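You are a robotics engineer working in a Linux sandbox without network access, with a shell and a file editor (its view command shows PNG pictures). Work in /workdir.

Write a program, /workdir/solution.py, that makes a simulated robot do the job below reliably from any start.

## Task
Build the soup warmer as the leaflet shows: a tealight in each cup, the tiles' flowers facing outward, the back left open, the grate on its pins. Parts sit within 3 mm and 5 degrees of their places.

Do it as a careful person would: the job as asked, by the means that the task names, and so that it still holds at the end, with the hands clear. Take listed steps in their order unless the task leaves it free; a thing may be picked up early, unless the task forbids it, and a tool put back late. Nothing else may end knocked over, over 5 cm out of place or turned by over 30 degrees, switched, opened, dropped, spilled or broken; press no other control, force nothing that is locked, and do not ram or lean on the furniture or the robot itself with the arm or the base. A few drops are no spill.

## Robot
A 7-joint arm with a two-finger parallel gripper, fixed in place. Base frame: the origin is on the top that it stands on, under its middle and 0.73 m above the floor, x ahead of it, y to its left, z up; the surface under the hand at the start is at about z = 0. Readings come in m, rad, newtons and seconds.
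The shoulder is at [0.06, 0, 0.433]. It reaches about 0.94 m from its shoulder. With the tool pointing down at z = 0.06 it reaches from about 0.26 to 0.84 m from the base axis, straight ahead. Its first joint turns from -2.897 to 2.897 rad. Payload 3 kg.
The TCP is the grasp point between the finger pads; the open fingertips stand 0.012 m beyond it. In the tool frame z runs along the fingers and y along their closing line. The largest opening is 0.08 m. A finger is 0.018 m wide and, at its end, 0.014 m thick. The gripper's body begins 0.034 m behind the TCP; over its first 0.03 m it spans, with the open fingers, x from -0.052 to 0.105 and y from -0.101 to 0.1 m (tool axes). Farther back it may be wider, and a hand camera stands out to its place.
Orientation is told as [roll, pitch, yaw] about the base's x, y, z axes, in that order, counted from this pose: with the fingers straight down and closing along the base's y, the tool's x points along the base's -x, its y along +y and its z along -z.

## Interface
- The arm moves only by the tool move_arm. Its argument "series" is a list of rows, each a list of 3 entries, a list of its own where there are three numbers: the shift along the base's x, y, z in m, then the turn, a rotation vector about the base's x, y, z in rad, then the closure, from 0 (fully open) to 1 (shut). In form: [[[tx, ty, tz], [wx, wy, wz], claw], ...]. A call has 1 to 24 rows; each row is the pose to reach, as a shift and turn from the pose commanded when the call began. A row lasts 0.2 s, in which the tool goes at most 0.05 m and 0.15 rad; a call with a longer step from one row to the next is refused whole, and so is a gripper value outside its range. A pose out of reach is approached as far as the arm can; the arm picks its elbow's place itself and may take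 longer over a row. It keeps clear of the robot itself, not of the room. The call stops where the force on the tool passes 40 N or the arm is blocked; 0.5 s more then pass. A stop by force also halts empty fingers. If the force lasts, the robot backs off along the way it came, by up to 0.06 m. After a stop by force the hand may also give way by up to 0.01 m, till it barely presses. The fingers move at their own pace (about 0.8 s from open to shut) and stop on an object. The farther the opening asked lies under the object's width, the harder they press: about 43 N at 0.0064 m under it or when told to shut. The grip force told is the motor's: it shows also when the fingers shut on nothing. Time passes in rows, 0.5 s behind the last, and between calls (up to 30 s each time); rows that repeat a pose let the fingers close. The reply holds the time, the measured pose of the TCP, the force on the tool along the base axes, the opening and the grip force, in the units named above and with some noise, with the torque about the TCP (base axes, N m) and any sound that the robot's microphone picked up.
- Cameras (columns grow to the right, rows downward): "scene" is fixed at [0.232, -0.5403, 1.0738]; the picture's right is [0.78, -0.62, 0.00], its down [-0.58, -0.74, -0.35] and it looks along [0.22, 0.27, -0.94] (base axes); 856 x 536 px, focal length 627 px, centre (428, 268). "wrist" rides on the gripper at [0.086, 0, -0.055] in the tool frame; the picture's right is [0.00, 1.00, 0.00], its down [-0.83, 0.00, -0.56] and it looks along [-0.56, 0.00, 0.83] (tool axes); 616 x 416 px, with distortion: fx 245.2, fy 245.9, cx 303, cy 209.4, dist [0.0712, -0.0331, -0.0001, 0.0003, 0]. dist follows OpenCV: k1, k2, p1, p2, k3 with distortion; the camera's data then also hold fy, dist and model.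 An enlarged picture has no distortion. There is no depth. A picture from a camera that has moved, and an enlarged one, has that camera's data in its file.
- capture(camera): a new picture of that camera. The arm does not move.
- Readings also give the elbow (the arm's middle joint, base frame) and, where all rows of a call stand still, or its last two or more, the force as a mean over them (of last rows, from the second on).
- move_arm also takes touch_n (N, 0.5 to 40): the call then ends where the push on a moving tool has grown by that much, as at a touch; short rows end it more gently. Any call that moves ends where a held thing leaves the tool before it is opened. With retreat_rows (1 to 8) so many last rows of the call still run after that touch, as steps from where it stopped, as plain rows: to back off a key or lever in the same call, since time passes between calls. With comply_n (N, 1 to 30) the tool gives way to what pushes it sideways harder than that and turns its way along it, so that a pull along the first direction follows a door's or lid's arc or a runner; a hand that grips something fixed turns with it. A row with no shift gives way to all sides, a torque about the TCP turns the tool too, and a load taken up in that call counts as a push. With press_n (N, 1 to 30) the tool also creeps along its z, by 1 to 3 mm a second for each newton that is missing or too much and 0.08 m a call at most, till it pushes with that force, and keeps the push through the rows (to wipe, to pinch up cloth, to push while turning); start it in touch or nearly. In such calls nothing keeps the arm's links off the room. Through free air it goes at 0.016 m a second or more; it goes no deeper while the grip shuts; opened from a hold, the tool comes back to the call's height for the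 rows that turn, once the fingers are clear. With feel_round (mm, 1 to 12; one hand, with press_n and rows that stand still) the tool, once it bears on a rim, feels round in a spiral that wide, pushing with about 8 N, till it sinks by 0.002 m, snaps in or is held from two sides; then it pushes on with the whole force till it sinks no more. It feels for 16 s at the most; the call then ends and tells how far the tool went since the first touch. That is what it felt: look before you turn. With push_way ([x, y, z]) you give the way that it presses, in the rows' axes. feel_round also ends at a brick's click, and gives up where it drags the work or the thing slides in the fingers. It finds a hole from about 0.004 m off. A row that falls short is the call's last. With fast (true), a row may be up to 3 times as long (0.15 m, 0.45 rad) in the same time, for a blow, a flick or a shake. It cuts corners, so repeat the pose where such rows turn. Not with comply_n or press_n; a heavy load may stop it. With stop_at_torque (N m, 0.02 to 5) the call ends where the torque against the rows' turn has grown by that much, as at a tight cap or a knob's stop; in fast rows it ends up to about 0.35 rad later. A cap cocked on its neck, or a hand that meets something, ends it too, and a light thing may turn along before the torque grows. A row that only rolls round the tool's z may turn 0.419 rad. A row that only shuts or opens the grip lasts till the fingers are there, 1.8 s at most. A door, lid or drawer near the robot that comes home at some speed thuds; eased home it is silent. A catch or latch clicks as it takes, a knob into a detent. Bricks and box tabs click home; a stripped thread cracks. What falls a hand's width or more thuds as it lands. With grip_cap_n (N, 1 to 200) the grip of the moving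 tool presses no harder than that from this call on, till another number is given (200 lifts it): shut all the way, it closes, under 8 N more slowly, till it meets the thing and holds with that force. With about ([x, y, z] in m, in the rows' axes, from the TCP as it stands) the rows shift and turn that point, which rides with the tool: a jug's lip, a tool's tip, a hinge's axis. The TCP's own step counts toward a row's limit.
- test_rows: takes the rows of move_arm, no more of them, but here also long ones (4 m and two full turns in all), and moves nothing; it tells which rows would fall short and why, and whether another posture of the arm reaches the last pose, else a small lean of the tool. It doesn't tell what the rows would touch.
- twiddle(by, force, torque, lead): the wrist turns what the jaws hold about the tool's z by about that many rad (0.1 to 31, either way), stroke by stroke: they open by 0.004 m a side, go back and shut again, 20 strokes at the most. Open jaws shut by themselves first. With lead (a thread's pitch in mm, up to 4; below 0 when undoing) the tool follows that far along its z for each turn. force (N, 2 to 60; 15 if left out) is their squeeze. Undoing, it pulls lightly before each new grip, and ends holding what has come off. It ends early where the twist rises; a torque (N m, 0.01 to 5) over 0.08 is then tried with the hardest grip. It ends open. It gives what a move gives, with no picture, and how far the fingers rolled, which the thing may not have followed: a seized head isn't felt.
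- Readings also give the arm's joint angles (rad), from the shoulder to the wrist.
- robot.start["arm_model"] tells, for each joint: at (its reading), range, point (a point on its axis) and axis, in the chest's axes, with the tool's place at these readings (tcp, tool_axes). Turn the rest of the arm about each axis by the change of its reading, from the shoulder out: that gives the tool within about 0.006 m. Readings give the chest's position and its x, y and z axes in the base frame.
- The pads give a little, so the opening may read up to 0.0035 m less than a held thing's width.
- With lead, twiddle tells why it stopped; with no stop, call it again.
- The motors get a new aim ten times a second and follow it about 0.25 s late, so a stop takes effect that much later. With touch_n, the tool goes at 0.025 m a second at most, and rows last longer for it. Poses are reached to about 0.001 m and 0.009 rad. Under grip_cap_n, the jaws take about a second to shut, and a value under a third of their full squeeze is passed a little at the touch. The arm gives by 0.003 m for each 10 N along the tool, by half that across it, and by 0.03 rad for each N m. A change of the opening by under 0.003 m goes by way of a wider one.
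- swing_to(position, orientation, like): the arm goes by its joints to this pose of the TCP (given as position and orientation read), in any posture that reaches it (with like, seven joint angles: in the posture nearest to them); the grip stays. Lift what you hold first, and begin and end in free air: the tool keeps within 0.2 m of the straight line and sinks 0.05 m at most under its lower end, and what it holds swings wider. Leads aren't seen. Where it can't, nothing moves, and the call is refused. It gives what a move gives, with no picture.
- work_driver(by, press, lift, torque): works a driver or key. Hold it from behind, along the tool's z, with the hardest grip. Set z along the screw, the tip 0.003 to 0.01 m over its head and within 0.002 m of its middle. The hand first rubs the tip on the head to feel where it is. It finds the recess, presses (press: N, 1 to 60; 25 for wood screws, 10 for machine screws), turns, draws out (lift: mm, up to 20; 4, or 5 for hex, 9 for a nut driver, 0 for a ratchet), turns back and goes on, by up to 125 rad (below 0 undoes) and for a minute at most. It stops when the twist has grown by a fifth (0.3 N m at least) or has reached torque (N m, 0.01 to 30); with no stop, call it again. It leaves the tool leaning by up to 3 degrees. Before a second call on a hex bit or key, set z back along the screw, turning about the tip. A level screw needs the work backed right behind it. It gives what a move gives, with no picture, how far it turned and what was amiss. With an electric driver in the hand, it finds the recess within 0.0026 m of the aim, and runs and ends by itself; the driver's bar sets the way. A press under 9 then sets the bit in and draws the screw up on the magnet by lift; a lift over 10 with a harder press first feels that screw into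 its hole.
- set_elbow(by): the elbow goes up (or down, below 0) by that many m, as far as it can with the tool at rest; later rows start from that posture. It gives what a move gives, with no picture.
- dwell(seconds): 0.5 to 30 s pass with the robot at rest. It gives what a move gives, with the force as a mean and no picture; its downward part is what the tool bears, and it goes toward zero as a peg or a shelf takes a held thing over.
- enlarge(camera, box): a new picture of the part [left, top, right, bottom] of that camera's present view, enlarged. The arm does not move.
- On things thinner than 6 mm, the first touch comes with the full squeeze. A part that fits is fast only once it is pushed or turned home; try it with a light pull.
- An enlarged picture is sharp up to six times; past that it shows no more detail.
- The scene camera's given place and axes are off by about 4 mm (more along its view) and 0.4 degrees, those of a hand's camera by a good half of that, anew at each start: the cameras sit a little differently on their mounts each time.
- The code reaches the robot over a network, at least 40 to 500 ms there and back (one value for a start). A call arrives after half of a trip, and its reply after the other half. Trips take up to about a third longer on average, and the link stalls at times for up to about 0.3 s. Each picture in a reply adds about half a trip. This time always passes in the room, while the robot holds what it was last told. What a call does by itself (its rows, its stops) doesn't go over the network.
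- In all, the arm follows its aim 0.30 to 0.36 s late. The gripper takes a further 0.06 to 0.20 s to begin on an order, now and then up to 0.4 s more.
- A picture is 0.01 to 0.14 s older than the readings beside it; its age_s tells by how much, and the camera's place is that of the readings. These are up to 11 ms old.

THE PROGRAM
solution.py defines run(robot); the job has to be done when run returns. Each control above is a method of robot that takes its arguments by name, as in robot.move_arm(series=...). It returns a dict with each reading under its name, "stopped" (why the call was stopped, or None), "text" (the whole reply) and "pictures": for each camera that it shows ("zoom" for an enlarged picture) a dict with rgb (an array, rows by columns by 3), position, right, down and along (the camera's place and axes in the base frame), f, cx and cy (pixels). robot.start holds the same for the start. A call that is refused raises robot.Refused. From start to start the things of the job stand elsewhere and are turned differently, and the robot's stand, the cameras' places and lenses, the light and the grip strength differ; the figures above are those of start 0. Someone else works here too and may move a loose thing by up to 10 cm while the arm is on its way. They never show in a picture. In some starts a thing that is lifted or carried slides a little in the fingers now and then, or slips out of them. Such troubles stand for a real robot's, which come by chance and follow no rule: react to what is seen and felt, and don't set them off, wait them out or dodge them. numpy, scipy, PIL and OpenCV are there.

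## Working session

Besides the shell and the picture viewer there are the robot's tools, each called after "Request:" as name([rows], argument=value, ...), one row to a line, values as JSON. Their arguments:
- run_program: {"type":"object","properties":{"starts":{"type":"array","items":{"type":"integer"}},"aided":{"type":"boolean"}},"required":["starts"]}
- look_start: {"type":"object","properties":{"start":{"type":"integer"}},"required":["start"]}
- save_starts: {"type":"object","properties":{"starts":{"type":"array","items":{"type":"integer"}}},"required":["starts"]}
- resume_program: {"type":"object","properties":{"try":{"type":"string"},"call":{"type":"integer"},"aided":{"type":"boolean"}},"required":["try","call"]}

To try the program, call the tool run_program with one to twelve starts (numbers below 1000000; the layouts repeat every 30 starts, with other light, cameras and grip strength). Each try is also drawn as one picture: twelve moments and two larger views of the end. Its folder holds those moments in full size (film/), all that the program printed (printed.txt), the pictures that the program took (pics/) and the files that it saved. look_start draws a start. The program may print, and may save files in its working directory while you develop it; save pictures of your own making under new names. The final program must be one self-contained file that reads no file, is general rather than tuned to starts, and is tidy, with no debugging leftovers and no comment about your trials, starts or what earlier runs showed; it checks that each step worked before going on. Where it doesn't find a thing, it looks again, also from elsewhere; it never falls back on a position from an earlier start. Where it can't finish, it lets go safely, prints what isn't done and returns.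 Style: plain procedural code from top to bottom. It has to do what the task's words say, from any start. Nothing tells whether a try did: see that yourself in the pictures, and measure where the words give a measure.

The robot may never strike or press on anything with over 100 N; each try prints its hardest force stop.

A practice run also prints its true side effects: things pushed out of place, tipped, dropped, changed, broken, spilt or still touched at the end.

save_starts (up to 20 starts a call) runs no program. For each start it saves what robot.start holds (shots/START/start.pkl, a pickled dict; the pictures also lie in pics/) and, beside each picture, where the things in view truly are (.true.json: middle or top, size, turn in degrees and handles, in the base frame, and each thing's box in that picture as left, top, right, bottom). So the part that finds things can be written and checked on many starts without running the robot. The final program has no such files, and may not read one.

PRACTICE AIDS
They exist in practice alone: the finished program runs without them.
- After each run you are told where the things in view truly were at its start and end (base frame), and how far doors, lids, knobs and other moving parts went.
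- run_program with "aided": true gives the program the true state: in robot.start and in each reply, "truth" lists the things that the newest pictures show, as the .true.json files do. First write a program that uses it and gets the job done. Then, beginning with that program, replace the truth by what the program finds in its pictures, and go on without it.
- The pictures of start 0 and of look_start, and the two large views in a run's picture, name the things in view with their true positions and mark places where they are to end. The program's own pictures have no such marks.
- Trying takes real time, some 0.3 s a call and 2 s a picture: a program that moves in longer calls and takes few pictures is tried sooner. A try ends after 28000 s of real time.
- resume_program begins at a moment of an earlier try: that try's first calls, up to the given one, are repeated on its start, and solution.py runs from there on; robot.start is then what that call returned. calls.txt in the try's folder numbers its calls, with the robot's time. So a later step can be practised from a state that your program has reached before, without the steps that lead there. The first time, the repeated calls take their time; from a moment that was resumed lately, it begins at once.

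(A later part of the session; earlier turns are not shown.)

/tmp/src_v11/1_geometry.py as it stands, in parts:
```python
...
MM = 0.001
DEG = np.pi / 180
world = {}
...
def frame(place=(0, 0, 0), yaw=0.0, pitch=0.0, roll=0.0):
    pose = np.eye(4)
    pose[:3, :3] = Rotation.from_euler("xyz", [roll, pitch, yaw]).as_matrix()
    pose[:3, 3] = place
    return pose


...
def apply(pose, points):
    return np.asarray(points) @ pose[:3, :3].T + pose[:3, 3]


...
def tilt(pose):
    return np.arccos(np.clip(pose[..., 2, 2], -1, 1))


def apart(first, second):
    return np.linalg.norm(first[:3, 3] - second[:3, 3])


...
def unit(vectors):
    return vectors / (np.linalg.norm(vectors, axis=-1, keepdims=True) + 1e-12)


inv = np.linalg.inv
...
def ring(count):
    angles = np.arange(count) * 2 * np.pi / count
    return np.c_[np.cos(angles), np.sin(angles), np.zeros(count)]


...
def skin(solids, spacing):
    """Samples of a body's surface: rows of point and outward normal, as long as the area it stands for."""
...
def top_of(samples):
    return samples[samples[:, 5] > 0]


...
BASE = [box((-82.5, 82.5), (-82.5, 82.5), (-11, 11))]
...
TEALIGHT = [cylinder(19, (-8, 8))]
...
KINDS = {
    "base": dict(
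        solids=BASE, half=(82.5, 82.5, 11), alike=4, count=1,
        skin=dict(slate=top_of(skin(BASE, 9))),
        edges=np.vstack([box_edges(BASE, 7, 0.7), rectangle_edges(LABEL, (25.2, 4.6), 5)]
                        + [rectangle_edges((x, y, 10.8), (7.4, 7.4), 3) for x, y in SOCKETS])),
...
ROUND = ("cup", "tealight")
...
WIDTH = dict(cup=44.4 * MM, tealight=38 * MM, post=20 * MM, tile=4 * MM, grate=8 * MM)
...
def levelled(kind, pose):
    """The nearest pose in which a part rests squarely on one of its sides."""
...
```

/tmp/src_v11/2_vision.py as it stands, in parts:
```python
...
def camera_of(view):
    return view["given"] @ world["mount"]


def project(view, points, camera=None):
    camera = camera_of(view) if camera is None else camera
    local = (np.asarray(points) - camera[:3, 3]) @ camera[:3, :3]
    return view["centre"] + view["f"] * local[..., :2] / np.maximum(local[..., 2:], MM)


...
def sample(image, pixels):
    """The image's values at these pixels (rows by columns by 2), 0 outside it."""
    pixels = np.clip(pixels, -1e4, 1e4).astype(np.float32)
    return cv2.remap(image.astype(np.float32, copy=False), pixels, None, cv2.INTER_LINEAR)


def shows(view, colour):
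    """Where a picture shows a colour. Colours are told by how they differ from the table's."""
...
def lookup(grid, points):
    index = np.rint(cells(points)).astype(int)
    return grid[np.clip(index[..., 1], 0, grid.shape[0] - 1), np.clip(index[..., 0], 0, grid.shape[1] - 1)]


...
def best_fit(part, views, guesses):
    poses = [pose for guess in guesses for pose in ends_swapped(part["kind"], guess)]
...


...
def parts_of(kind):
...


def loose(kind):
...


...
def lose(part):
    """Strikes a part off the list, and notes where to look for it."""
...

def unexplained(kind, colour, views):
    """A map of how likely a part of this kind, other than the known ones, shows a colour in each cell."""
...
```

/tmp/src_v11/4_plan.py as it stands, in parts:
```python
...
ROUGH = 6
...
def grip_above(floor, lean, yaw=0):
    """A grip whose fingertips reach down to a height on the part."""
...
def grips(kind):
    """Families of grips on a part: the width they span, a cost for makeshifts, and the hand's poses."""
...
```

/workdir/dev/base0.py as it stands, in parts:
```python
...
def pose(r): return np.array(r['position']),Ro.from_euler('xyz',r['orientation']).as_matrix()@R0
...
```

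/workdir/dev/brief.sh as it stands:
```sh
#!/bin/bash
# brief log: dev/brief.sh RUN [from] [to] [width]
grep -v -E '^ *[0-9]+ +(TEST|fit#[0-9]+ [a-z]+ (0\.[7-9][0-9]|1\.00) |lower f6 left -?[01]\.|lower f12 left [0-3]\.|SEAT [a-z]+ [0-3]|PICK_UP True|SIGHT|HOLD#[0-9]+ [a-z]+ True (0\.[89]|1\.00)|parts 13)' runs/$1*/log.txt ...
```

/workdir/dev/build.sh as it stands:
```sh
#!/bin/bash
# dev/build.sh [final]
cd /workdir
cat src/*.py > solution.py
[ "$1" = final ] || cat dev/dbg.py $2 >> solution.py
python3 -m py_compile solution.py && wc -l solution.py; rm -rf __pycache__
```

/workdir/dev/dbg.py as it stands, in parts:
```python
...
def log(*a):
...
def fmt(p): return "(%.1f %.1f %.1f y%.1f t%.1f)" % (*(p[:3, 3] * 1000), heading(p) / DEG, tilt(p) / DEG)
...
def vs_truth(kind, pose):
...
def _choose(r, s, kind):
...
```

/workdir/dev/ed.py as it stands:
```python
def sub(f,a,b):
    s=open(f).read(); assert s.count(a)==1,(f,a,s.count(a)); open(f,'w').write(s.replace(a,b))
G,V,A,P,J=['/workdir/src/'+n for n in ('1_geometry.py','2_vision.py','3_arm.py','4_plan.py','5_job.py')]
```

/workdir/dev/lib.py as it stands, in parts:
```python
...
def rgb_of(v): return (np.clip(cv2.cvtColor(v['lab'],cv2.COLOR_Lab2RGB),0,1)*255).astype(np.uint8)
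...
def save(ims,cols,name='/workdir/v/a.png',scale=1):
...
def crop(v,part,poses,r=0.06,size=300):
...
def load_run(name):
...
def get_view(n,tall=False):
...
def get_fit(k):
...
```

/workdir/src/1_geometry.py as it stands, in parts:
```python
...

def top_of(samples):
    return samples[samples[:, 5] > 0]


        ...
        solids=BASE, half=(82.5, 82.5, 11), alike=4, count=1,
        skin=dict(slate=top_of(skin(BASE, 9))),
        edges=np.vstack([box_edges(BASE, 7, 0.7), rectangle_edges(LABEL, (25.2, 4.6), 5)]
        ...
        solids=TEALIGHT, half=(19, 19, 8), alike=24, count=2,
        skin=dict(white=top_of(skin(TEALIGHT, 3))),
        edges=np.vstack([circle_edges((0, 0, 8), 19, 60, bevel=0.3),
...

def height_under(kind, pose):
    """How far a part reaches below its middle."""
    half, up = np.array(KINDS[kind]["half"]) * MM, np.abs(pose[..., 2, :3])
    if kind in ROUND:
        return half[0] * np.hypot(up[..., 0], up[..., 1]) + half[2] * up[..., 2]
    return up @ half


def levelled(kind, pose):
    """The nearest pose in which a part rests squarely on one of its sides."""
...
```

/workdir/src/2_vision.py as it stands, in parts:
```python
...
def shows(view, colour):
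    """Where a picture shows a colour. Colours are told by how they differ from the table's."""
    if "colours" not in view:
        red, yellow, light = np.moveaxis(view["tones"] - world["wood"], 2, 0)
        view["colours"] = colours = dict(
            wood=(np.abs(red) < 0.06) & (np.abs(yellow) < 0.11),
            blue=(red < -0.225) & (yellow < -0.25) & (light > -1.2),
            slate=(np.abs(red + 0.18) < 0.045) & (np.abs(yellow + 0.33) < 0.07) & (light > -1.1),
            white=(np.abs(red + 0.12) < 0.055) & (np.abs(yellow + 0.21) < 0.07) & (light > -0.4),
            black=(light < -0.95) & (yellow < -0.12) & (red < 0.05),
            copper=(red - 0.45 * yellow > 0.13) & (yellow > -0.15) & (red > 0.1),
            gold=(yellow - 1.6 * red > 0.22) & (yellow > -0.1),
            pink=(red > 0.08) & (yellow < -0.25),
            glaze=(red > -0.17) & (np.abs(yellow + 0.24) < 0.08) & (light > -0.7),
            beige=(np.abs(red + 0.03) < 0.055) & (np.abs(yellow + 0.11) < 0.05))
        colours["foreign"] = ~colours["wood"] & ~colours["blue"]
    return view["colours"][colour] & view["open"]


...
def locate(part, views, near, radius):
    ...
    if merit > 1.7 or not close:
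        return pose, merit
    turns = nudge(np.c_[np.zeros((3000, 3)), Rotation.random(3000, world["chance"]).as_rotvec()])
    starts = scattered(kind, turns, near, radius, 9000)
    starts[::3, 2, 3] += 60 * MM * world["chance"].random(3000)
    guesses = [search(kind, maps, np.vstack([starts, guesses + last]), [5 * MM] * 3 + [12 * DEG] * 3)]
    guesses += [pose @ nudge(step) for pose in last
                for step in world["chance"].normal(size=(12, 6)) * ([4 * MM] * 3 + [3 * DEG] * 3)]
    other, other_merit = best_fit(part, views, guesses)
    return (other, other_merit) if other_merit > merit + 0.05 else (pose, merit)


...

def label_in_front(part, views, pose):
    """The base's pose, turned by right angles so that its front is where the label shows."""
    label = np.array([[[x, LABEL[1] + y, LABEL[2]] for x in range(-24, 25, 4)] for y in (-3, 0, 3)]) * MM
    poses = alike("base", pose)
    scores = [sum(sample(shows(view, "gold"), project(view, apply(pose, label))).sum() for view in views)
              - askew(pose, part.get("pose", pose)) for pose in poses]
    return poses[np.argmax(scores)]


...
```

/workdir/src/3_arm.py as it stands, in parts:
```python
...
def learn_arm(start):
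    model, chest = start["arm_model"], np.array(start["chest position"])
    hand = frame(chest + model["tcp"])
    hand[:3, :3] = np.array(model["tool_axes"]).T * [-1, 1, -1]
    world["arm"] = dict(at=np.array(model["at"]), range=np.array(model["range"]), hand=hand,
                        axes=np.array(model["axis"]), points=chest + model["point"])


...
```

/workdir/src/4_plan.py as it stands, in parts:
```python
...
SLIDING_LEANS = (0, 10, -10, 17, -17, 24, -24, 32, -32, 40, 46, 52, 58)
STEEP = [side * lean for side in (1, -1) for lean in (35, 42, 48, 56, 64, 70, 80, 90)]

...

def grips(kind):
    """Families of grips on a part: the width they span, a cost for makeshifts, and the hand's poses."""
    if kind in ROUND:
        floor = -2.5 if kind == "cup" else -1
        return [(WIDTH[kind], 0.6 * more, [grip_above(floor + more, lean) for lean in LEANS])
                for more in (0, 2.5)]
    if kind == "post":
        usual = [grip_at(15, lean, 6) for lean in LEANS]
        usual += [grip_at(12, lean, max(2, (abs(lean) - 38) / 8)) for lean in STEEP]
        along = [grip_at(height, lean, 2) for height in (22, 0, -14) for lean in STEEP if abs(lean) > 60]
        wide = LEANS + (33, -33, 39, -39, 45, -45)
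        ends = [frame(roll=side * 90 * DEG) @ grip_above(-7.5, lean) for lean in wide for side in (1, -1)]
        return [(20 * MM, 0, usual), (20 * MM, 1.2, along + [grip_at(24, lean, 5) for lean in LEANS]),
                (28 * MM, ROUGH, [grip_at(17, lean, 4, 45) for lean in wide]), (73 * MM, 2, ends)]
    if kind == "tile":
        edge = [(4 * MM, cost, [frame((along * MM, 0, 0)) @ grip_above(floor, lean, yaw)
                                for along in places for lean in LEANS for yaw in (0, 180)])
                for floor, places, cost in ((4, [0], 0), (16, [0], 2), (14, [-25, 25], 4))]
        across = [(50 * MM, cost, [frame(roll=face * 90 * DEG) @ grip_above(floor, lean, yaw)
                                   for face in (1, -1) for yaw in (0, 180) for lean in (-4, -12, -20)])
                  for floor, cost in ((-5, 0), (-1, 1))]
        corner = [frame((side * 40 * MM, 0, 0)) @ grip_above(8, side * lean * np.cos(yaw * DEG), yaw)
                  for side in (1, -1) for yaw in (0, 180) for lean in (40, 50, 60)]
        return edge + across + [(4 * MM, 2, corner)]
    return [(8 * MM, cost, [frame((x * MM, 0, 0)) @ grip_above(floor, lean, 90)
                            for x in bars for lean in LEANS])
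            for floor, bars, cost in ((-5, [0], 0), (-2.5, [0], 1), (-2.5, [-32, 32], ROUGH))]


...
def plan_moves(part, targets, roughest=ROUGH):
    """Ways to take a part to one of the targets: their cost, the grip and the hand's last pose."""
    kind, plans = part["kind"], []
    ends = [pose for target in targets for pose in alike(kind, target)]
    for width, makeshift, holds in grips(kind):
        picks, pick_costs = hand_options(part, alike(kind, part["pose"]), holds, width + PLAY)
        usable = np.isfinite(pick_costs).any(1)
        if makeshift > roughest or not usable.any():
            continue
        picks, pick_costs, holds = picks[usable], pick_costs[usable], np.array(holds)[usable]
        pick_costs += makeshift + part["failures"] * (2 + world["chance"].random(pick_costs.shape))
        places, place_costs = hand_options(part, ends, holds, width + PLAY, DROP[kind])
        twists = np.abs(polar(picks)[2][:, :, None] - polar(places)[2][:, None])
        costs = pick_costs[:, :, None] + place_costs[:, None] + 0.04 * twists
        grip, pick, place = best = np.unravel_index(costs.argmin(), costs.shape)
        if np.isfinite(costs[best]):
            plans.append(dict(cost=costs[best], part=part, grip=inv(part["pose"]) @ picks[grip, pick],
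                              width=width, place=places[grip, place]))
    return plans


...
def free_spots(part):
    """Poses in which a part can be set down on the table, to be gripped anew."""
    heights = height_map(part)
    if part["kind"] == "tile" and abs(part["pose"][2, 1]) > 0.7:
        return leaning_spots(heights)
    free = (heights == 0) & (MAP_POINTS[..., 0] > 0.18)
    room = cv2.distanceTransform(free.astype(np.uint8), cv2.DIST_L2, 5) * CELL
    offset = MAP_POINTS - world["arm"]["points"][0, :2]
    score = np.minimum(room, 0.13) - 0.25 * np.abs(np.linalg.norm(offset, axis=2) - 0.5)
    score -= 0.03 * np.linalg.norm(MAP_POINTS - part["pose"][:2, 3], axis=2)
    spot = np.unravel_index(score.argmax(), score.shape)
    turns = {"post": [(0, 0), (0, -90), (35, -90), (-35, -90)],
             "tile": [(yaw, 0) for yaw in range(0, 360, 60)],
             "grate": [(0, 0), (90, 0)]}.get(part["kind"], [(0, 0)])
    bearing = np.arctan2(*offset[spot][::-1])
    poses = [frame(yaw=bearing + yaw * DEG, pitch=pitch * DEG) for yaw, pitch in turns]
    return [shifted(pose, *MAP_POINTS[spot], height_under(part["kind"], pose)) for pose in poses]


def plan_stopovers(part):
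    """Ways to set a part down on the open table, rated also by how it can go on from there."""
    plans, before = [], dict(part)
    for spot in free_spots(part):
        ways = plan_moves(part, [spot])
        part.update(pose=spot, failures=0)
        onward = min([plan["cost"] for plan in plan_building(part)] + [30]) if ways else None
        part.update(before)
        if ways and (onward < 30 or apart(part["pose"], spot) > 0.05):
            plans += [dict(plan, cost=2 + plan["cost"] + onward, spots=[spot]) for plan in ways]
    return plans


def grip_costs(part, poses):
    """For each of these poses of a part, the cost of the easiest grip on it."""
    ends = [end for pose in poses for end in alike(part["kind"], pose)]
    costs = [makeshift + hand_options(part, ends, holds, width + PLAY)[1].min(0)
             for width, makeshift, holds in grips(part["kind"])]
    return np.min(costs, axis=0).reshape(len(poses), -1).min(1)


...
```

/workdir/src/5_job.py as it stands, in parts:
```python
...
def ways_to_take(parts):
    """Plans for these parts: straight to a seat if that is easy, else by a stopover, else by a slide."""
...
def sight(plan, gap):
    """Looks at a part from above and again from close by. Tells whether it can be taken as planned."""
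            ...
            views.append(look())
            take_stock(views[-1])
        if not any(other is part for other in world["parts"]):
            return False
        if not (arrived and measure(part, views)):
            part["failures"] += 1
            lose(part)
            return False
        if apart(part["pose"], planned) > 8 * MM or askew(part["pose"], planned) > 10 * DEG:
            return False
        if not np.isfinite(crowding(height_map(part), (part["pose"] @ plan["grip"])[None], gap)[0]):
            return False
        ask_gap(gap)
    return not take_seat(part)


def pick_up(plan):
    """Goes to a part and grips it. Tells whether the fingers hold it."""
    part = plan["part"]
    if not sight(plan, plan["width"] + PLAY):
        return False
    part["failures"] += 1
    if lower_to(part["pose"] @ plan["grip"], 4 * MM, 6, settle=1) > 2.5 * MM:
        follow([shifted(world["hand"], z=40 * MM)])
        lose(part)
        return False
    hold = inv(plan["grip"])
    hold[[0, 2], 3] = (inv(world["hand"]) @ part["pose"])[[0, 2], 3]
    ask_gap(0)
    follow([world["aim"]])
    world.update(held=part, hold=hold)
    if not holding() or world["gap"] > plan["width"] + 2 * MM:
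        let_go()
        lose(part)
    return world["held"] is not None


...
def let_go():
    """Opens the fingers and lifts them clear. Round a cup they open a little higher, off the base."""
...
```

```bash
cd /workdir
dev/brief.sh 029_start264 190 999 250 | grep -v 'fit#' | head -50
```

```text
190 MOVE {'touch_n': 12} z68.0 F [-2.3, -0.2, 5.6] gap 0.0199 
192 CHOOSE tile cost 20.2 part (660.4 445.2 33.2 y2.9 t0.5) hand (660.3 445.1 49.2 y2.9 t0.5) -> (380.3 235.6 63.0 y0.2 t0.0) 
208 MOVE {'touch_n': 12} z63.3 F [-0.1, 0.4, 0.7] gap 0.0037 stopped in row 13: touch
208 lower f12 left 4.9 off [0.28 0.26] 0.1
210 CHOOSE tile cost 20.2 part (662.6 353.1 33.1 y1.8 t0.1) hand (662.6 353.1 49.1 y1.8 t0.1) -> (445.1 300.2 63.0 y90.2 t0.0) 
226 MOVE {'touch_n': 12} z63.1 F [-0.2, -0.4, 1.7] gap 0.0036 stopped in row 13: touch
226 lower f12 left 5.1 off [0.21 0.53] 0.1
228 CHOOSE tile cost 20.1 part (661.4 399.3 33.0 y1.9 t0.0) hand (661.4 399.3 49.0 y-178.1 t0.0) -> (315.1 300.1 63.0 y90.1 t0.0) 
237 TRAVEL failed (315.1 300.1 157.0 y90.1 t0.0) (661.0 398.3 142.4 y-178.4 t0.4)
237 LOSE tile (660.6 398.3 126.2 y1.6 t0.4)
238 LOOK_AROUND [660.63 398.26]
242 DISCOVER tile [240, 242] ['(662.4 376.1 24.3 y-44.3 t90.2)'] doubts []
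242 CHOOSE tile cost 13.8 part (662.4 376.1 24.3 y-44.3 t90.2) hand (660.1 376.2 33.7 y-1.8 t19.8) -> (448.2 209.8 63.4 y-89.9 t57.0) SPOT
250 SET_DOWN
256 MOVE {'touch_n': 4} z62.9 F [-0.3, 0.3, 1.4] gap 0.0493 stopped in row 19: touch
256 lower f4 left 14.6 off [ 0.12 -0.31] 0.3
257 CHOOSE tile cost 6.8 part (448.4 218.0 58.5 y179.9 t90.0) hand (478.0 218.3 59.9 y-0.1 t78.3) -> (315.1 298.7 76.6 y90.1 t12.0) 
264 LOCATE tile 1.38 (447.3 218.2 58.9 y-179.9 t91.2) 
264 PICK_UP False gap 30.3
264 CHOOSE tile cost 6.9 part (447.3 218.2 58.9 y-179.9 t91.2) hand (477.6 218.6 60.4 y0.1 t72.7) -> (315.1 297.9 77.3 y90.1 t19.0) 
268 LOCATE tile 1.36 (447.4 218.4 58.8 y-179.8 t91.0) 
270 LOCATE tile 1.37 (448.4 218.2 58.3 y-179.8 t90.0) 
281 MOVE {'touch_n': 12} z77.2 F [0.0, -0.1, 1.1] gap 0.0032 stopped in row 13: touch
281 lower f12 left 5.0 off [0.35 0.06] 0.3
283 LOOK_AROUND [380.2 299.92 10.97]
287 INSPECT [285, 287] po 1.75 c0.83 d0.7 | po 1.76 c0.84 d0.9 | po 1.74 c0.82 d0.8 | cu 0.93 c0.16 d1.6 | cu 0.82 c0.09 d1.4 | ti 1.63 c0.65 d0.6 1.2/-1.7 | ti 1.78 c0.82 d2.9 4.1/-7.5 | te 1.92 c0.92 d0.9 | te 1.90 c0.89 d1.3 | po 1.79 c0.85 d0.8 |
287 CHOOSE grate cost 20.0 part (115.2 360.0 19.6 y-179.9 t0.2) hand (115.2 360.0 26.6 y90.1 t0.2) -> (380.2 299.9 87.5 y90.1 t0.0) 
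297 HOLD#205 grate True 0.78 [-0.61 0.17 0.12] [ 0.07 -0.38 0.06] 
299 HOLD#206 grate True 0.78 [-0.01 0.05 -0.01] [-0.04 0.02 0.01] 
303 END cpu 120 t 658
```

```bash
cd /workdir; dev/brief.sh 029_start266 70 999 170 | grep -v 'fit#' | head -44
```

```text
 74 CHOOSE tealight cost 20.3 part (602.1 -254.0 16.0 y-1.2 t0.1) hand (601.7 -254.6 27.9 y-121.2 t6.0) -> (391.0 -36.2 50.4 y-30.1 t6.0) 
 82 MOVE {} z125.6 F [1.1, 0.5, -0.7] gap 0.0 stopped: the held thing left the tool
 84 LOSE tealight (390.5 -35.5 86.4 y90.1 t0.0)
 85 LOOK_AROUND [390.53 -35.53]
 89 DISCOVER tealight [87, 89] ['(549.0 -98.0 10.3 y-4.1 t0.1)'] doubts []
 89 CHOOSE tealight cost 22.3 part (549.0 -98.0 10.3 y-4.1 t0.1) hand (550.0 -99.1 22.9 y-49.1 t11.9) -> (391.8 -36.2 51.2 y-15.1 t12.0) 
 92 LOCATE tealight 1.13 (548.2 -99.5 8.0 y-7.8 t0.1) 
 92 LOSE tealight (549.0 -98.0 10.3 y-4.1 t0.1)
 92 PICK_UP False gap 49.1
 92 LOOK_AROUND [549.02 -98.04]
 97 DISCOVER tealight [95, 97] ['(545.9 -96.8 11.2 y-1.4 t7.2)'] doubts []
 97 CHOOSE tealight cost 24.3 part (545.9 -96.8 11.2 y-1.4 t7.2) hand (546.0 -96.6 23.9 y-46.2 t5.0) -> (391.8 -36.2 51.2 y-15.1 t12.0) 
100 LOCATE tealight 1.17 (548.7 -100.1 8.0 y-2.2 t0.0) 
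100 LOSE tealight (545.9 -96.8 11.2 y-1.4 t7.2)
100 PICK_UP False gap 49.1
100 LOOK_AROUND [545.91 -96.82]
105 DISCOVER tealight [103, 105] [] doubts [[0.54, -0.1], [0.67, -0.33]]
105 SURVEY
119 CHOOSE tealight cost 20.2 part (545.7 -96.4 10.3 y0.6 t0.2) hand (546.4 -96.5 22.2 y-14.4 t5.8) -> (391.1 -36.0 50.4 y-15.1 t6.0) 
122 LOCATE tealight 1.51 (547.1 -96.9 10.3 y0.6 t0.1) 
124 LOCATE tealight 1.61 (546.3 -97.6 11.9 y-2.8 t12.4) 
124 PICK_UP False gap 49.1
124 CHOOSE tealight cost 20.2 part (546.3 -97.6 11.9 y-2.8 t12.4) hand (545.7 -96.4 24.5 y-47.4 t1.8) -> (391.8 -36.2 51.2 y-15.1 t12.0) 
127 LOCATE tealight 1.25 (548.5 -100.2 8.0 y-6.6 t0.0) 
127 LOSE tealight (546.3 -97.6 11.9 y-2.8 t12.4)
127 PICK_UP False gap 49.1
127 LOOK_AROUND [546.3 -97.63]
131 DISCOVER tealight [129, 131] [] doubts [[0.54, -0.1], [0.68, -0.32]]
131 CHOOSE tealight None
131 SURVEY
145 LOOK_AROUND [538. -96.]
149 DISCOVER tealight [147, 149] [] doubts [[0.54, -0.1], [0.68, -0.33]]
149 LOOK_AROUND [ 620. -382.]
153 LOOK_AROUND [ 678. -326.]
157 CHOOSE tealight None
157 SURVEY
172 LOOK_AROUND [542. -96.]
178 DISCOVER tealight [176, 178] [] doubts [[0.54, -0.1], [0.67, -0.33]]
178 LOOK_AROUND [ 622. -382.]
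182 LOOK_AROUND [ 678. -324.]
186 CHOOSE tealight None
187 END cpu 56 t 332
```

```bash
cd /workdir; grep INSPECT runs/029_start264/log.txt | cut -c230-400; cat > /tmp/t.py <<'E'
exec(open('/workdir/dev/lib.py').read())
D=load_run('029_start264')
print([n for n in sorted(D['pics']) if n>=238])
ims=[]
for n in (240,242,254,260,285,287):
    n=min(D['pics'],key=lambda m:abs(m-n))
    ks=[k for k,F in enumerate(D['fits']) if F['kind']=='tile' and n in F['views']]
    part,V,F=get_fit(ks[-1] if n<280 else [k for k in ks if abs(D['fits'][k]['pose'][0,3]-0.315)<0.005][-1]); v=get_view(n)
    ims.append(crop(v,part,[F['out'][0]],0.1,330))
save(ims,3)
E
python3 /tmp/t.py
```

```text
 po 1.79 c0.85 d0.8 | ti 1.74 c0.74 d0.7 2.0/-2.4
[240, 242, 244, 246, 248, 255, 262, 264, 266, 268, 270, 276, 277, 279, 283, 285, 287, 289, 291, 296, 297, 299, 302]
```

View /workdir/v/a.png

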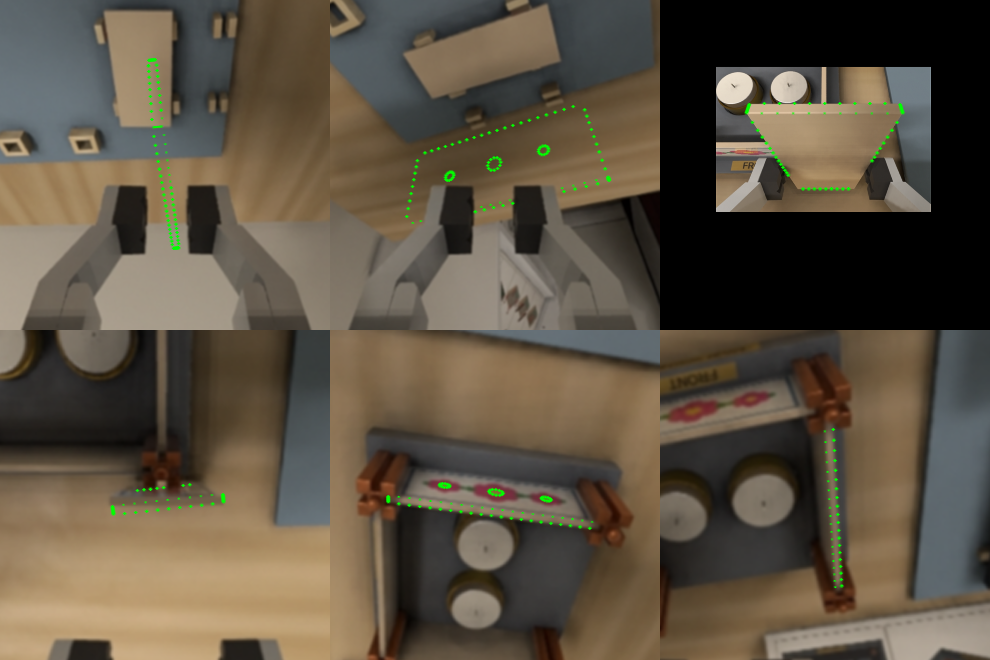

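```bash
cd /workdir; cat > /tmp/t.py <<'E'
exec(open('/workdir/dev/lib.py').read())
D=load_run('029_start264')
def rect(v,pose,res=5):
    xs,zs=np.meshgrid(np.arange(-62,62,1/res),np.arange(27,-27,-1/res))
    pts=apply(pose,np.dstack([xs,np.full_like(xs,-2),zs])*MM)
    return np.clip(sample(rgb_of(v),project(v,pts)),0,255).astype(np.uint8)
ims=[]
best=[]
for k,F in enumerate(D['fits']):
    if F['kind']=='tile' and F['out'][1]>0.8 and len(F['views'])<=3:
        world['mount']=F['mount']
        for n in F['views']:
            m=D['pics'][n]; eye=np.array(m['position']); p=F['out'][0]; d=eye-p[:3,3]
            c=-(unit(d)@p[:3,1]); best.append((c*m['f']/np.linalg.norm(d),k,n))
seen=set()
for s,k,n in sorted(best,reverse=True):
    if n in seen: continue
    seen.add(n); part,V,F=get_fit(k); im=rect(get_view(n),F['out'][0]); cv2.putText(im,str(n),(5,20),0,0.7,(0,0,0),2); ims.append(im)
    if len(ims)==5: break
ks=[k for k,F in enumerate(D['fits']) if F['kind']=='tile' and 285 in F['views'] and abs(F['pose'][0,3]-0.315)<0.005]
part,V,F=get_fit(ks[-1]); ims.append(rect(get_view(285),F['out'][0]))
save(ims,2,scale=0.8)
E
python3 /tmp/t.py
```

```text
(no output)
```

View /workdir/v/a.png

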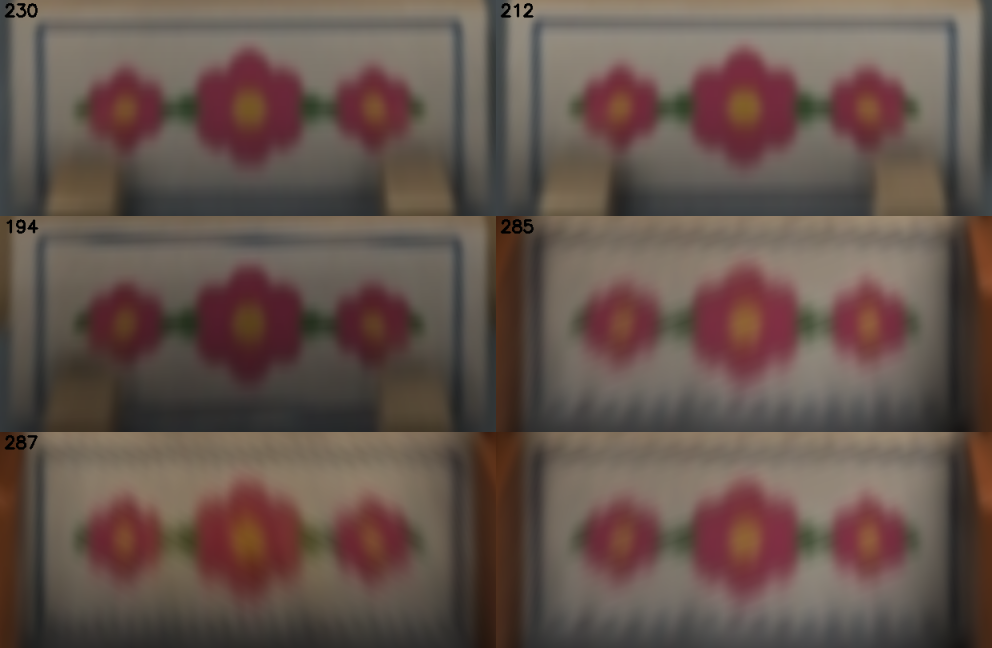

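```bash
cd /workdir
cat > /tmp/t.py <<'E'
exec(open('/workdir/dev/lib.py').read())
D=load_run('029_start266')
ims=[]
for n in (87,89,92,97,122,124,129,131):
    ks=[k for k,F in enumerate(D['fits']) if F['kind']=='tealight' and n in F['views'] and abs(F['out'][0][0,3]-0.546)<0.01]
    k=max(ks,key=lambda k:D['fits'][k]['out'][1]); part,V,F=get_fit(k); v=get_view(n)
    im=crop(v,part,[F['out'][0]],0.04,250); cv2.putText(im,'%d %.2f'%(n,F['out'][1]),(5,20),0,0.6,(255,0,0),2); ims.append(im)
save(ims,4)
E
python3 /tmp/t.py
```

```text
(no output)
```

View /workdir/v/a.png

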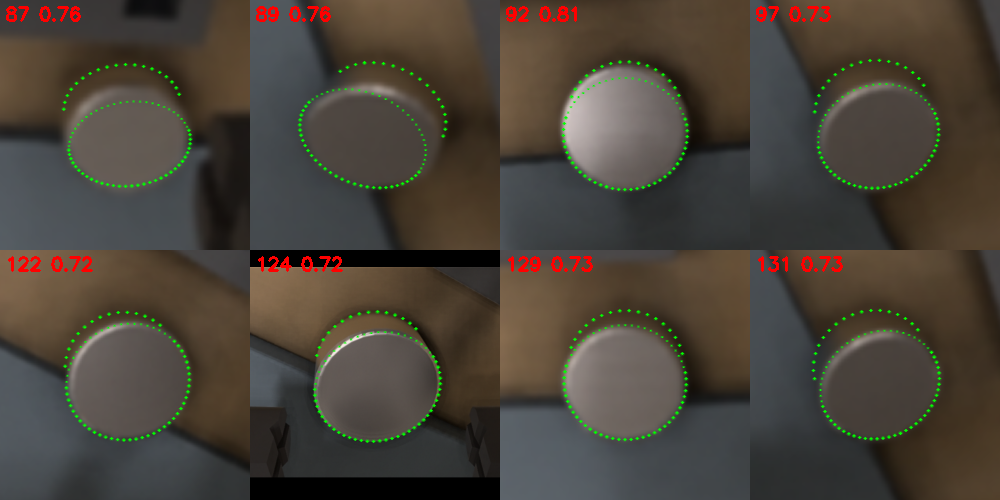

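```bash
cd /workdir; rm -rf /tmp/src_v12; cp -r src /tmp/src_v12
cat > dev/faces.py <<'E'
# collects rectified top faces of cups/tealights from the close-ups of sight() -> /tmp/faces.pkl
exec(open('/workdir/dev/lib.py').read())
out=[]
for d in sorted(sum([glob.glob(f'/workdir/runs/{p}*') for p in sys.argv[1:]],[])):
    if not os.path.exists(d+'/dbg.pkl'): continue
    D=load_run(os.path.basename(d)); last={}
    for k,F in enumerate(D['fits']):
        if F['kind'] in ROUND and F['pivot'] is None and len(F['views'])==2 and 'dist' not in D['pics'][F['views'][1]]:
            n=F['views'][1]
            if n not in last or F['out'][1]>D['fits'][last[n]]['out'][1]: last[n]=k
    for n,k in last.items():
        part,V,F=get_fit(k); v=V[-1]
        out.append(dict(run=os.path.basename(d),n=n,kind=F['kind'],pose=F['out'][0],share=F['out'][1],mount=F['mount'],wood=world['wood'],
            view={a:(b.astype(np.float16) if a in('lab','tones') else b) for a,b in v.items() if a!='colours'}))
pickle.dump(out,open('/tmp/faces.pkl','wb')); print(len(out))
E
python3 dev/faces.py 021 022 026 027 028 029; cat > /tmp/t.py <<'E'
exec(open('/workdir/dev/lib.py').read())
Fs=pickle.load(open('/tmp/faces.pkl','rb'))
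def top(f,size=124):
    world['mount']=f['mount']; v=dict(f['view'],lab=f['view']['lab'].astype(np.float32))
    eye=apply(inv(f['pose']),camera_of(v)[:3,3]); P=f['pose']@frame(yaw=np.arctan2(eye[1],eye[0]))
    xs,ys=np.meshgrid(np.linspace(-25,25,size),np.linspace(-25,25,size))
    return np.clip(sample(rgb_of(v),project(v,apply(P,np.dstack([ys,xs,np.full_like(xs,KINDS[f['kind']]['half'][2])])*MM))),0,255).astype(np.uint8)
r=np.random.default_rng(1)
T=[f for f in Fs if f['kind']=='tealight']; C=[f for f in Fs if f['kind']=='cup']
sel=[f for f in T if '266' in f['run'] and f['n']>100]; sel+=[T[i] for i in r.choice(len(T),8-len(sel))]+[C[i] for i in r.choice(len(C),16)]
save([top(f) for f in sel],8)
D=load_run('029_start266')
for n in (87,89,92,95,97,103,105,122,124,129,131,147,149):
    v=get_view(n); px=project(v,np.array([0.546,-0.098,0.021])+0.008*ring(8)[None]); print(n,np.median(sample(v['tones'],px)[0]-world['wood'],0).round(2).tolist(),end='; ')
E
python3 /tmp/t.py
```

```text
Traceback (most recent call last):
  File "/workdir/dev/faces.py", line 12, in <module>
    part,V,F=get_fit(k); v=V[-1]
             ~~~~~~~^^^
  File "<string>", line 54, in get_fit
  File "<string>", line 47, in get_view
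IndexError: list index out of range
Traceback (most recent call last):
  File "/tmp/t.py", line 2, in <module>
    Fs=pickle.load(open('/tmp/faces.pkl','rb'))
                   ~~~~^^^^^^^^^^^^^^^^^^^^^^^
FileNotFoundError: [Errno 2] No such file or directory: '/tmp/faces.pkl'
```

View /workdir/v/a.png

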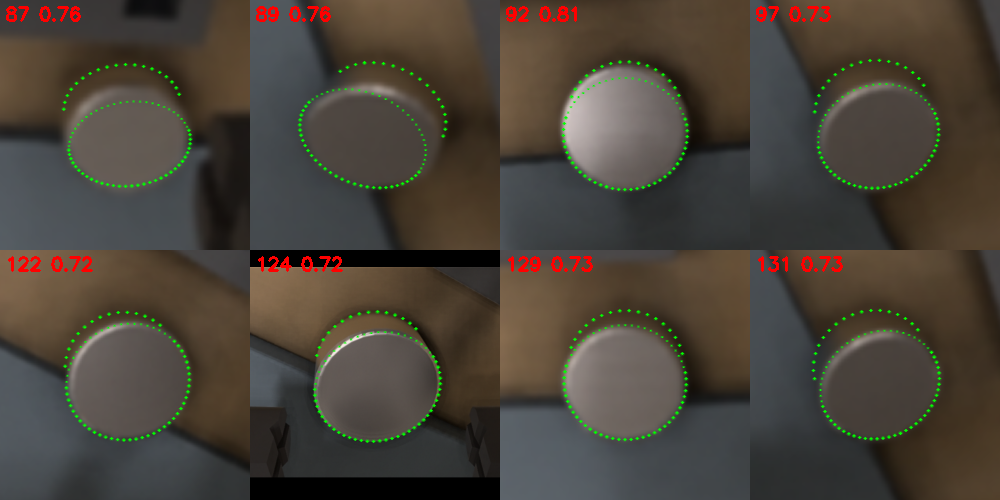

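```bash
cd /workdir; sed -i "s|    D=load_run(os.path.basename(d)); last={}|    D=load_run(os.path.basename(d)); last={}\n    if len([g for g in glob.glob(d+'/pics/*.png') if '/000_' not in g])!=len(D['pics']): print('skip',d[-12:],end=' '); continue|" dev/faces.py; python3 dev/faces.py 021 022 026 027 028 029; python3 /tmp/t.py
```

```text
skip 021_start157 skip 021_start160 skip 021_start161 skip 021_start165 skip 021_start170 skip 021_start172 skip 021_start173 skip 021_start175 skip 021_start176 skip 021_start177 skip 021_start178 skip 021_start179 266
87 [-0.11999999731779099, -0.23000000417232513, -0.12999999523162842]; 89 [-0.11999999731779099, -0.2199999988079071, -0.38999998569488525]; 92 [-0.15000000596046448, -0.28999999165534973, 0.15000000596046448]; 95 [-0.12999999523162842, -0.25999999046325684, -0.029999999329447746]; 97 [-0.10999999940395355, -0.2199999988079071, -0.41999998688697815]; 103 [-0.12999999523162842, -0.25999999046325684, -0.029999999329447746]; 105 [-0.10999999940395355, -0.2199999988079071, -0.49000000953674316]; 122 [-0.12999999523162842, -0.25999999046325684, -0.1899999976158142]; 124 [-0.12999999523162842, -0.25, -0.23000000417232513]; 129 [-0.12999999523162842, -0.25999999046325684, -0.0]; 131 [-0.10999999940395355, -0.2199999988079071, -0.46000000834465027]; 147 [-0.12999999523162842, -0.25, -0.11999999731779099]; 149 [-0.10999999940395355, -0.2199999988079071, -0.5299999713897705]; 
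```

View /workdir/v/a.png

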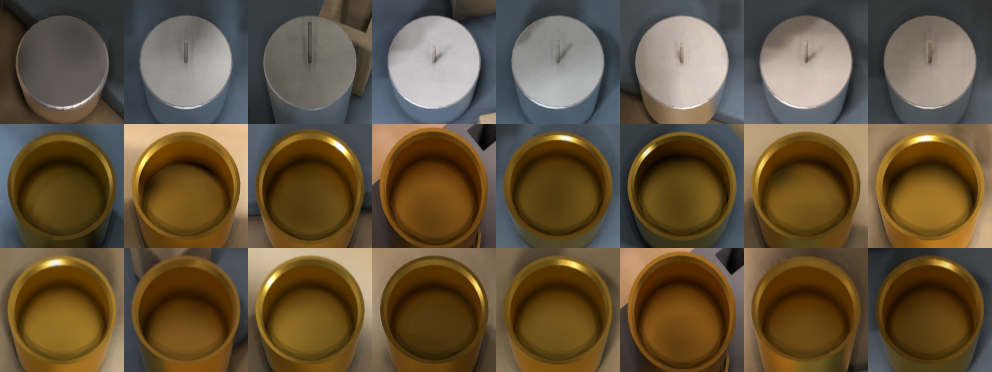

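```bash
cd /workdir; cat > dev/t30.py <<'E'
exec(open('/workdir/dev/lib.py').read())
Fs=pickle.load(open('/tmp/faces.pkl','rb'))
def detail(f,s1,s2,rad):
    world['mount']=f['mount']; v=f['view']; r,_,h=np.array(KINDS[f['kind']]['half'])*MM
    grid=np.dstack(np.meshgrid(*[np.linspace(-1,1,81)]*2))
    sgn=np.sign((camera_of(v)[:3,3]-f['pose'][:3,3])@f['pose'][:3,2])
    pts=apply(f['pose'],np.dstack([r*grid,np.full((81,81),h*sgn)]))
    L=sample(v['tones'][...,2],project(v,pts))
    d=cv2.GaussianBlur(L,(0,0),s1)-cv2.GaussianBlur(L,(0,0),s2)
    return np.percentile(np.abs(d[np.linalg.norm(grid,axis=2)<rad]),98)
for kind,rads in (('tealight',(0.35,0.5)),('cup',(0.5,0.7))):
  for s1,s2 in ((0.7,2),(1,3)):
    for rad in rads:
        S=[(detail(f,s1,s2,rad),f['run'][-3:],f['n']) for f in Fs if f['kind']==kind]; S.sort()
        print(kind,s1,s2,rad,' '.join('%.3f(%s:%d)'%s for s in S[:5]),'median %.3f'%S[len(S)//2][0])
E
python3 dev/t30.py
```

```text
tealight 0.7 2 0.35 0.005(266:124) 0.007(200:68) 0.008(269:89) 0.073(190:92) 0.077(260:71) median 0.119
tealight 0.7 2 0.5 0.005(266:124) 0.007(200:68) 0.008(269:89) 0.052(258:64) 0.055(211:63) median 0.087
tealight 1 3 0.35 0.007(266:124) 0.008(200:68) 0.013(269:89) 0.102(264:86) 0.106(260:71) median 0.153
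tealight 1 3 0.5 0.007(266:124) 0.009(200:68) 0.013(269:89) 0.056(247:64) 0.065(197:66) median 0.105
cup 0.7 2 0.5 0.006(190:29) 0.010(206:45) 0.024(234:47) 0.030(201:46) 0.032(242:45) median 0.079
cup 0.7 2 0.7 0.006(190:29) 0.013(206:45) 0.023(234:47) 0.072(260:48) 0.075(201:28) median 0.098
cup 1 3 0.5 0.008(190:29) 0.015(206:45) 0.043(234:47) 0.052(192:45) 0.054(201:46) median 0.125
cup 1 3 0.7 0.008(190:29) 0.021(206:45) 0.037(234:47) 0.114(260:48) 0.116(260:53) median 0.151
```

```bash
cd /workdir; cat > /tmp/t.py <<'E'
exec(open('/workdir/dev/lib.py').read())
Fs=pickle.load(open('/tmp/faces.pkl','rb'))
print([(f['run'][-3:],f['n'],round(f['share'],2)) for f in Fs if (f['run'][-3:],f['n']) in (('200',68),('269',89),('190',29),('206',45),('234',47))])
res=[]
for d in sorted(glob.glob('/workdir/runs/02[6789]_*')):
    D=load_run(os.path.basename(d))
    V=[get_view(n,True) for n in sorted(D['pics'])[:7]]
    o=[]
    for lim in (-0.4,-0.7):
        for v in V:
            shows(v,'white'); red,yellow,light=np.moveaxis(v['tones']-world['wood'],2,0)
            v['colours']['white']=(np.abs(red+0.12)<0.055)&(np.abs(yellow+0.21)<0.07)&(light>lim)
        L=unexplained('tealight','white',V); o.append(L.max())
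        keep=world['parts']; T=parts_of('tealight'); world['parts']=[p for p in keep if p['kind']!='tealight']
        L=unexplained('tealight','white',V); o.append(min([lookup(L,t['pose'][:3,3]) for t in T]+[1])); world['parts']=keep
    res.append(o)
res=np.array(res); np.set_printoptions(precision=2)
print('false old',np.sort(res[:,0])[-6:],'new',np.sort(res[:,2])[-6:]); print('true old',np.sort(res[:,1])[:5],'new',np.sort(res[:,3])[:5])
E
python3 /tmp/t.py
```

```text
[('190', 29, np.float64(1.0)), ('200', 68, np.float64(0.42)), ('206', 45, np.float64(0.61)), ('190', 29, np.float64(0.59)), ('234', 47, np.float64(0.47)), ('269', 89, np.float64(0.42))]
false old [0.36 0.36 0.37 0.37 0.38 0.38] new [0.36 0.36 0.37 0.37 0.38 0.38]
true old [0.73 0.73 0.73 0.73 0.73] new [0.73 0.73 0.73 0.73 0.73]
```

```bash
cd /workdir; cat > /tmp/e3.py <<'E'
exec(open('/workdir/dev/ed.py').read())
sub(G,'''def top_of(samples):
    return samples[samples[:, 5] > 0]
''','''def faces(samples, *sides):
    """The samples on the top (side 1) or on the bottom (side -1)."""
    return samples[np.isin(np.sign(samples[:, 5]), sides)]
''')
sub(G,'top_of(skin(BASE, 9))','faces(skin(BASE, 9), 1)')
sub(G,'top_of(skin(TEALIGHT, 3))','faces(skin(TEALIGHT, 3), 1, -1)')
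sub(G,'''def height_under(kind, pose):''','''def overturned(part):
    """Tells whether a cup or a tealight lies on its side or upside down."""
    return part["kind"] in ROUND and tilt(part["pose"]) > 55 * DEG


def height_under(kind, pose):''')
sub(V,'(np.abs(yellow + 0.21) < 0.07) & (light > -0.4)','(np.abs(yellow + 0.21) < 0.07) & (light > -0.7)')
sub(V,'''    other, other_merit = best_fit(part, views, guesses)
''','''    if kind in ROUND:
        # Which end is the top shows only from close by.
        up = last[-1][:3, 2] if last else np.array([0, 0, 1])
        guesses = [guess @ frame(pitch=np.pi * (guess[:3, 2] @ up < 0)) for guess in guesses]
    other, other_merit = best_fit(part, views, guesses)
''')
sub(V,'''def label_in_front(''','''def ends_told_apart(part, view):
    """A round part's pose as a close view shows it: its bottom is plain, its top has a wick or a hollow."""
    pose, (radius, _, height) = part["pose"], np.array(KINDS[part["kind"]]["half"]) * MM
    facing = unit(camera_of(view)[:3, 3] - pose[:3, 3]) @ pose[:3, 2]
    across = np.linspace(-radius, radius, 81)
    face = np.dstack(np.meshgrid(across, across, height * np.sign(facing)))
    light = sample(view["tones"][..., 2], project(view, apply(pose, face)))
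    detail = np.abs(cv2.GaussianBlur(light, (0, 0), 1) - cv2.GaussianBlur(light, (0, 0), 3))
    plain = np.percentile(detail[np.hypot(face[..., 0], face[..., 1]) < 0.65 * radius], 99.5) < 0.05
    return pose @ frame(pitch=np.pi) if abs(facing) > 0.4 and plain == (facing > 0) else pose


def label_in_front(''')
sub(P,'''def grips(kind):
    """Families of grips on a part: the width they span, a cost for makeshifts, and the hand's poses."""
    if kind in ROUND:
''','''def grips(part):
    """Families of grips on a part: the width they span, a cost for makeshifts, and the hand's poses."""
    kind = part["kind"]
    if overturned(part):
        return [(WIDTH[kind], ROUGH + more, [frame(pitch=end * DEG) @ grip_above(more - 6, lean)
                                             for end in (0, 180) for lean in TURNING_LEANS]) for more in (0, 3)]
    if kind in ROUND:
''')
sub(P,'''STEEP = [''','''TURNING_LEANS = range(-60, 61, 5)
STEEP = [''')
sub(P,'in grips(kind):','in grips(part):')
sub(P,'in grips(part["kind"])]','in grips(part)]')
sub(P,'''    bearing = np.arctan2(*offset[spot][::-1])
''','''    if overturned(part):
        # The hand cannot tip far near the table: a quarter turn is nearly made, and the part settles.
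        pitch = 100 if tilt(part["pose"]) > 130 * DEG else 15
        turns = [(yaw, pitch) for yaw in range(0, 360, 45)]
    bearing = np.arctan2(*offset[spot][::-1])
''')
sub(P,'''        if ways and (onward < 30 or apart(part["pose"], spot) > 0.05):''','''        if ways and (onward < 30 or apart(part["pose"], spot) > 0.05 or overturned(part)):''')
sub(J,'''        if apart(part["pose"], planned) > 8 * MM or''','''        if close and kind in ROUND:
            part["pose"] = ends_told_apart(part, views[-1])
        if apart(part["pose"], planned) > 8 * MM or''')
sub(J,'''        let_go()
        part["pose"][2, 3] = height_under''','''        let_go()
        if part["kind"] in ROUND:
            part["pose"] = levelled(part["kind"], part["pose"])
        part["pose"][2, 3] = height_under''')
E
python3 /tmp/e3.py; awk 'length>110{print FILENAME":"FNR": "length": "$0}' src/*.py
cat > dev/flip.py <<'E'

# harness: turns one cup and one tealight upside down (or on its side) with the program's own turning, then forgets it
FL = dict(todo=["cup", "tealight"], part=None, turns=0)
_choose0, _ends0, _set0 = choose, ends_told_apart, set_down
def choose(kind):
    if kind == "post": return world.update(surveys=9)
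    if kind in FL["todo"] and not FL["part"]:
        FL["todo"].remove(kind); p = min(loose(kind), key=lambda p: np.linalg.norm(p["pose"][:2, 3]))
        p["pose"] = p["pose"] @ frame(pitch=np.pi); FL.update(part=kind, turns=QUARTERS[int(world["wood"][2] * 1e4 + len(FL["todo"])) % len(QUARTERS)]); log("FAKE", kind, FL["turns"])
    if FL["part"]:
        plans = ways_to_take([p for p in loose(kind) if overturned(p)])
        if plans:
            r = min(plans, key=lambda plan: plan["cost"]); _choose(r, None, kind); return r
        FL["part"] = None
    return _choose0(kind)
def ends_told_apart(part, view):
    r = _ends0(part, view); log("ENDS", part["kind"], "flipped" if r is not part["pose"] else "kept", fmt(part["pose"]), vs_truth(part["kind"], part["pose"]))
    return part["pose"] if FL["part"] else r
def set_down(spots):
    part = world["held"]; _set0(spots)
    if FL["part"] and not world["held"]:
        FL["turns"] -= 1
        if not FL["turns"]:
            FL["part"] = None; part["pose"] = frame(part["pose"][:3, 3] + [0.02, -0.02, 0.1]); log("FORGET"); lose(part)
E
(echo 'QUARTERS = (2, 2, 1)'; cat dev/flip.py) > /tmp/x.py; dev/build.sh debug /tmp/x.py
cat > /tmp/t.py <<'E'
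exec(open('/workdir/dev/lib.py').read())
Fs=pickle.load(open('/tmp/faces.pkl','rb')); fl=[]; fa=[]
for f in Fs:
    world['mount']=f['mount']; part=dict(kind=f['kind'],pose=f['pose']); fa.append(unit(camera_of(f['view'])[:3,3]-f['pose'][:3,3])@f['pose'][:3,2])
    if ends_told_apart(part,f['view']) is not f['pose']: fl.append((f['run'][-12:],f['n'],round(float(f['share']),2)))
print(fl,np.sort(fa)[:5].round(2).tolist())
D=load_run('029_start266'); st=[s for s in D['states'] if s[0]=='choose' and s[1]==124][0]
world.update(parts=st[4],hand=st[3],aim=st[3],held=None)
p=loose('tealight')[0]; p['pose']=p['pose']@frame(pitch=np.pi)
for i in range(3):
    t=time.time(); r=choose('tealight'); h=p['pose']@r['grip']
    print('%.1fs cost %.1f'%(time.time()-t,r['cost']),[k for k in r if k in('spots','slide')],h[:3,3]*1e3,tilt(h)/DEG,r['place'][:3,3]*1e3,tilt(r['place'])/DEG)
    if 'spots' in r: p['pose']=levelled('tealight',r['spots'][0]); p['pose'][2,3]=height_under('tealight',p['pose'])
E
python3 /tmp/t.py
```

```text
src/4_plan.py:30: 112:                                              for end in (0, 180) for lean in TURNING_LEANS]) for more in (0, 3)]
1972 solution.py
[('022_start200', 68, 0.42), ('022_start206', 45, 0.61), ('026_start190', 29, 0.59), ('026_start234', 47, 0.47), ('029_start266', 124, 0.72), ('029_start269', 89, 0.42)] [0.4, 0.46, 0.5, 0.5, 0.52]
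9.0s cost 40.3 ['spots'] [545.9 -98.9  21. ] 14.18444607661139 [ 388.  -384.7   28. ] 55.00000000000001
12.4s cost 10.2 ['spots'] [ 372.2 -383.3   25.1] 30.00000000006785 [ 382.5 -386.9   25.2] 44.999999999999986
1.1s cost 20.2 [] [ 380.3 -384.7   19.9] 5.9999999999441 [391.1 -36.   50.4] 5.996378793007942
```

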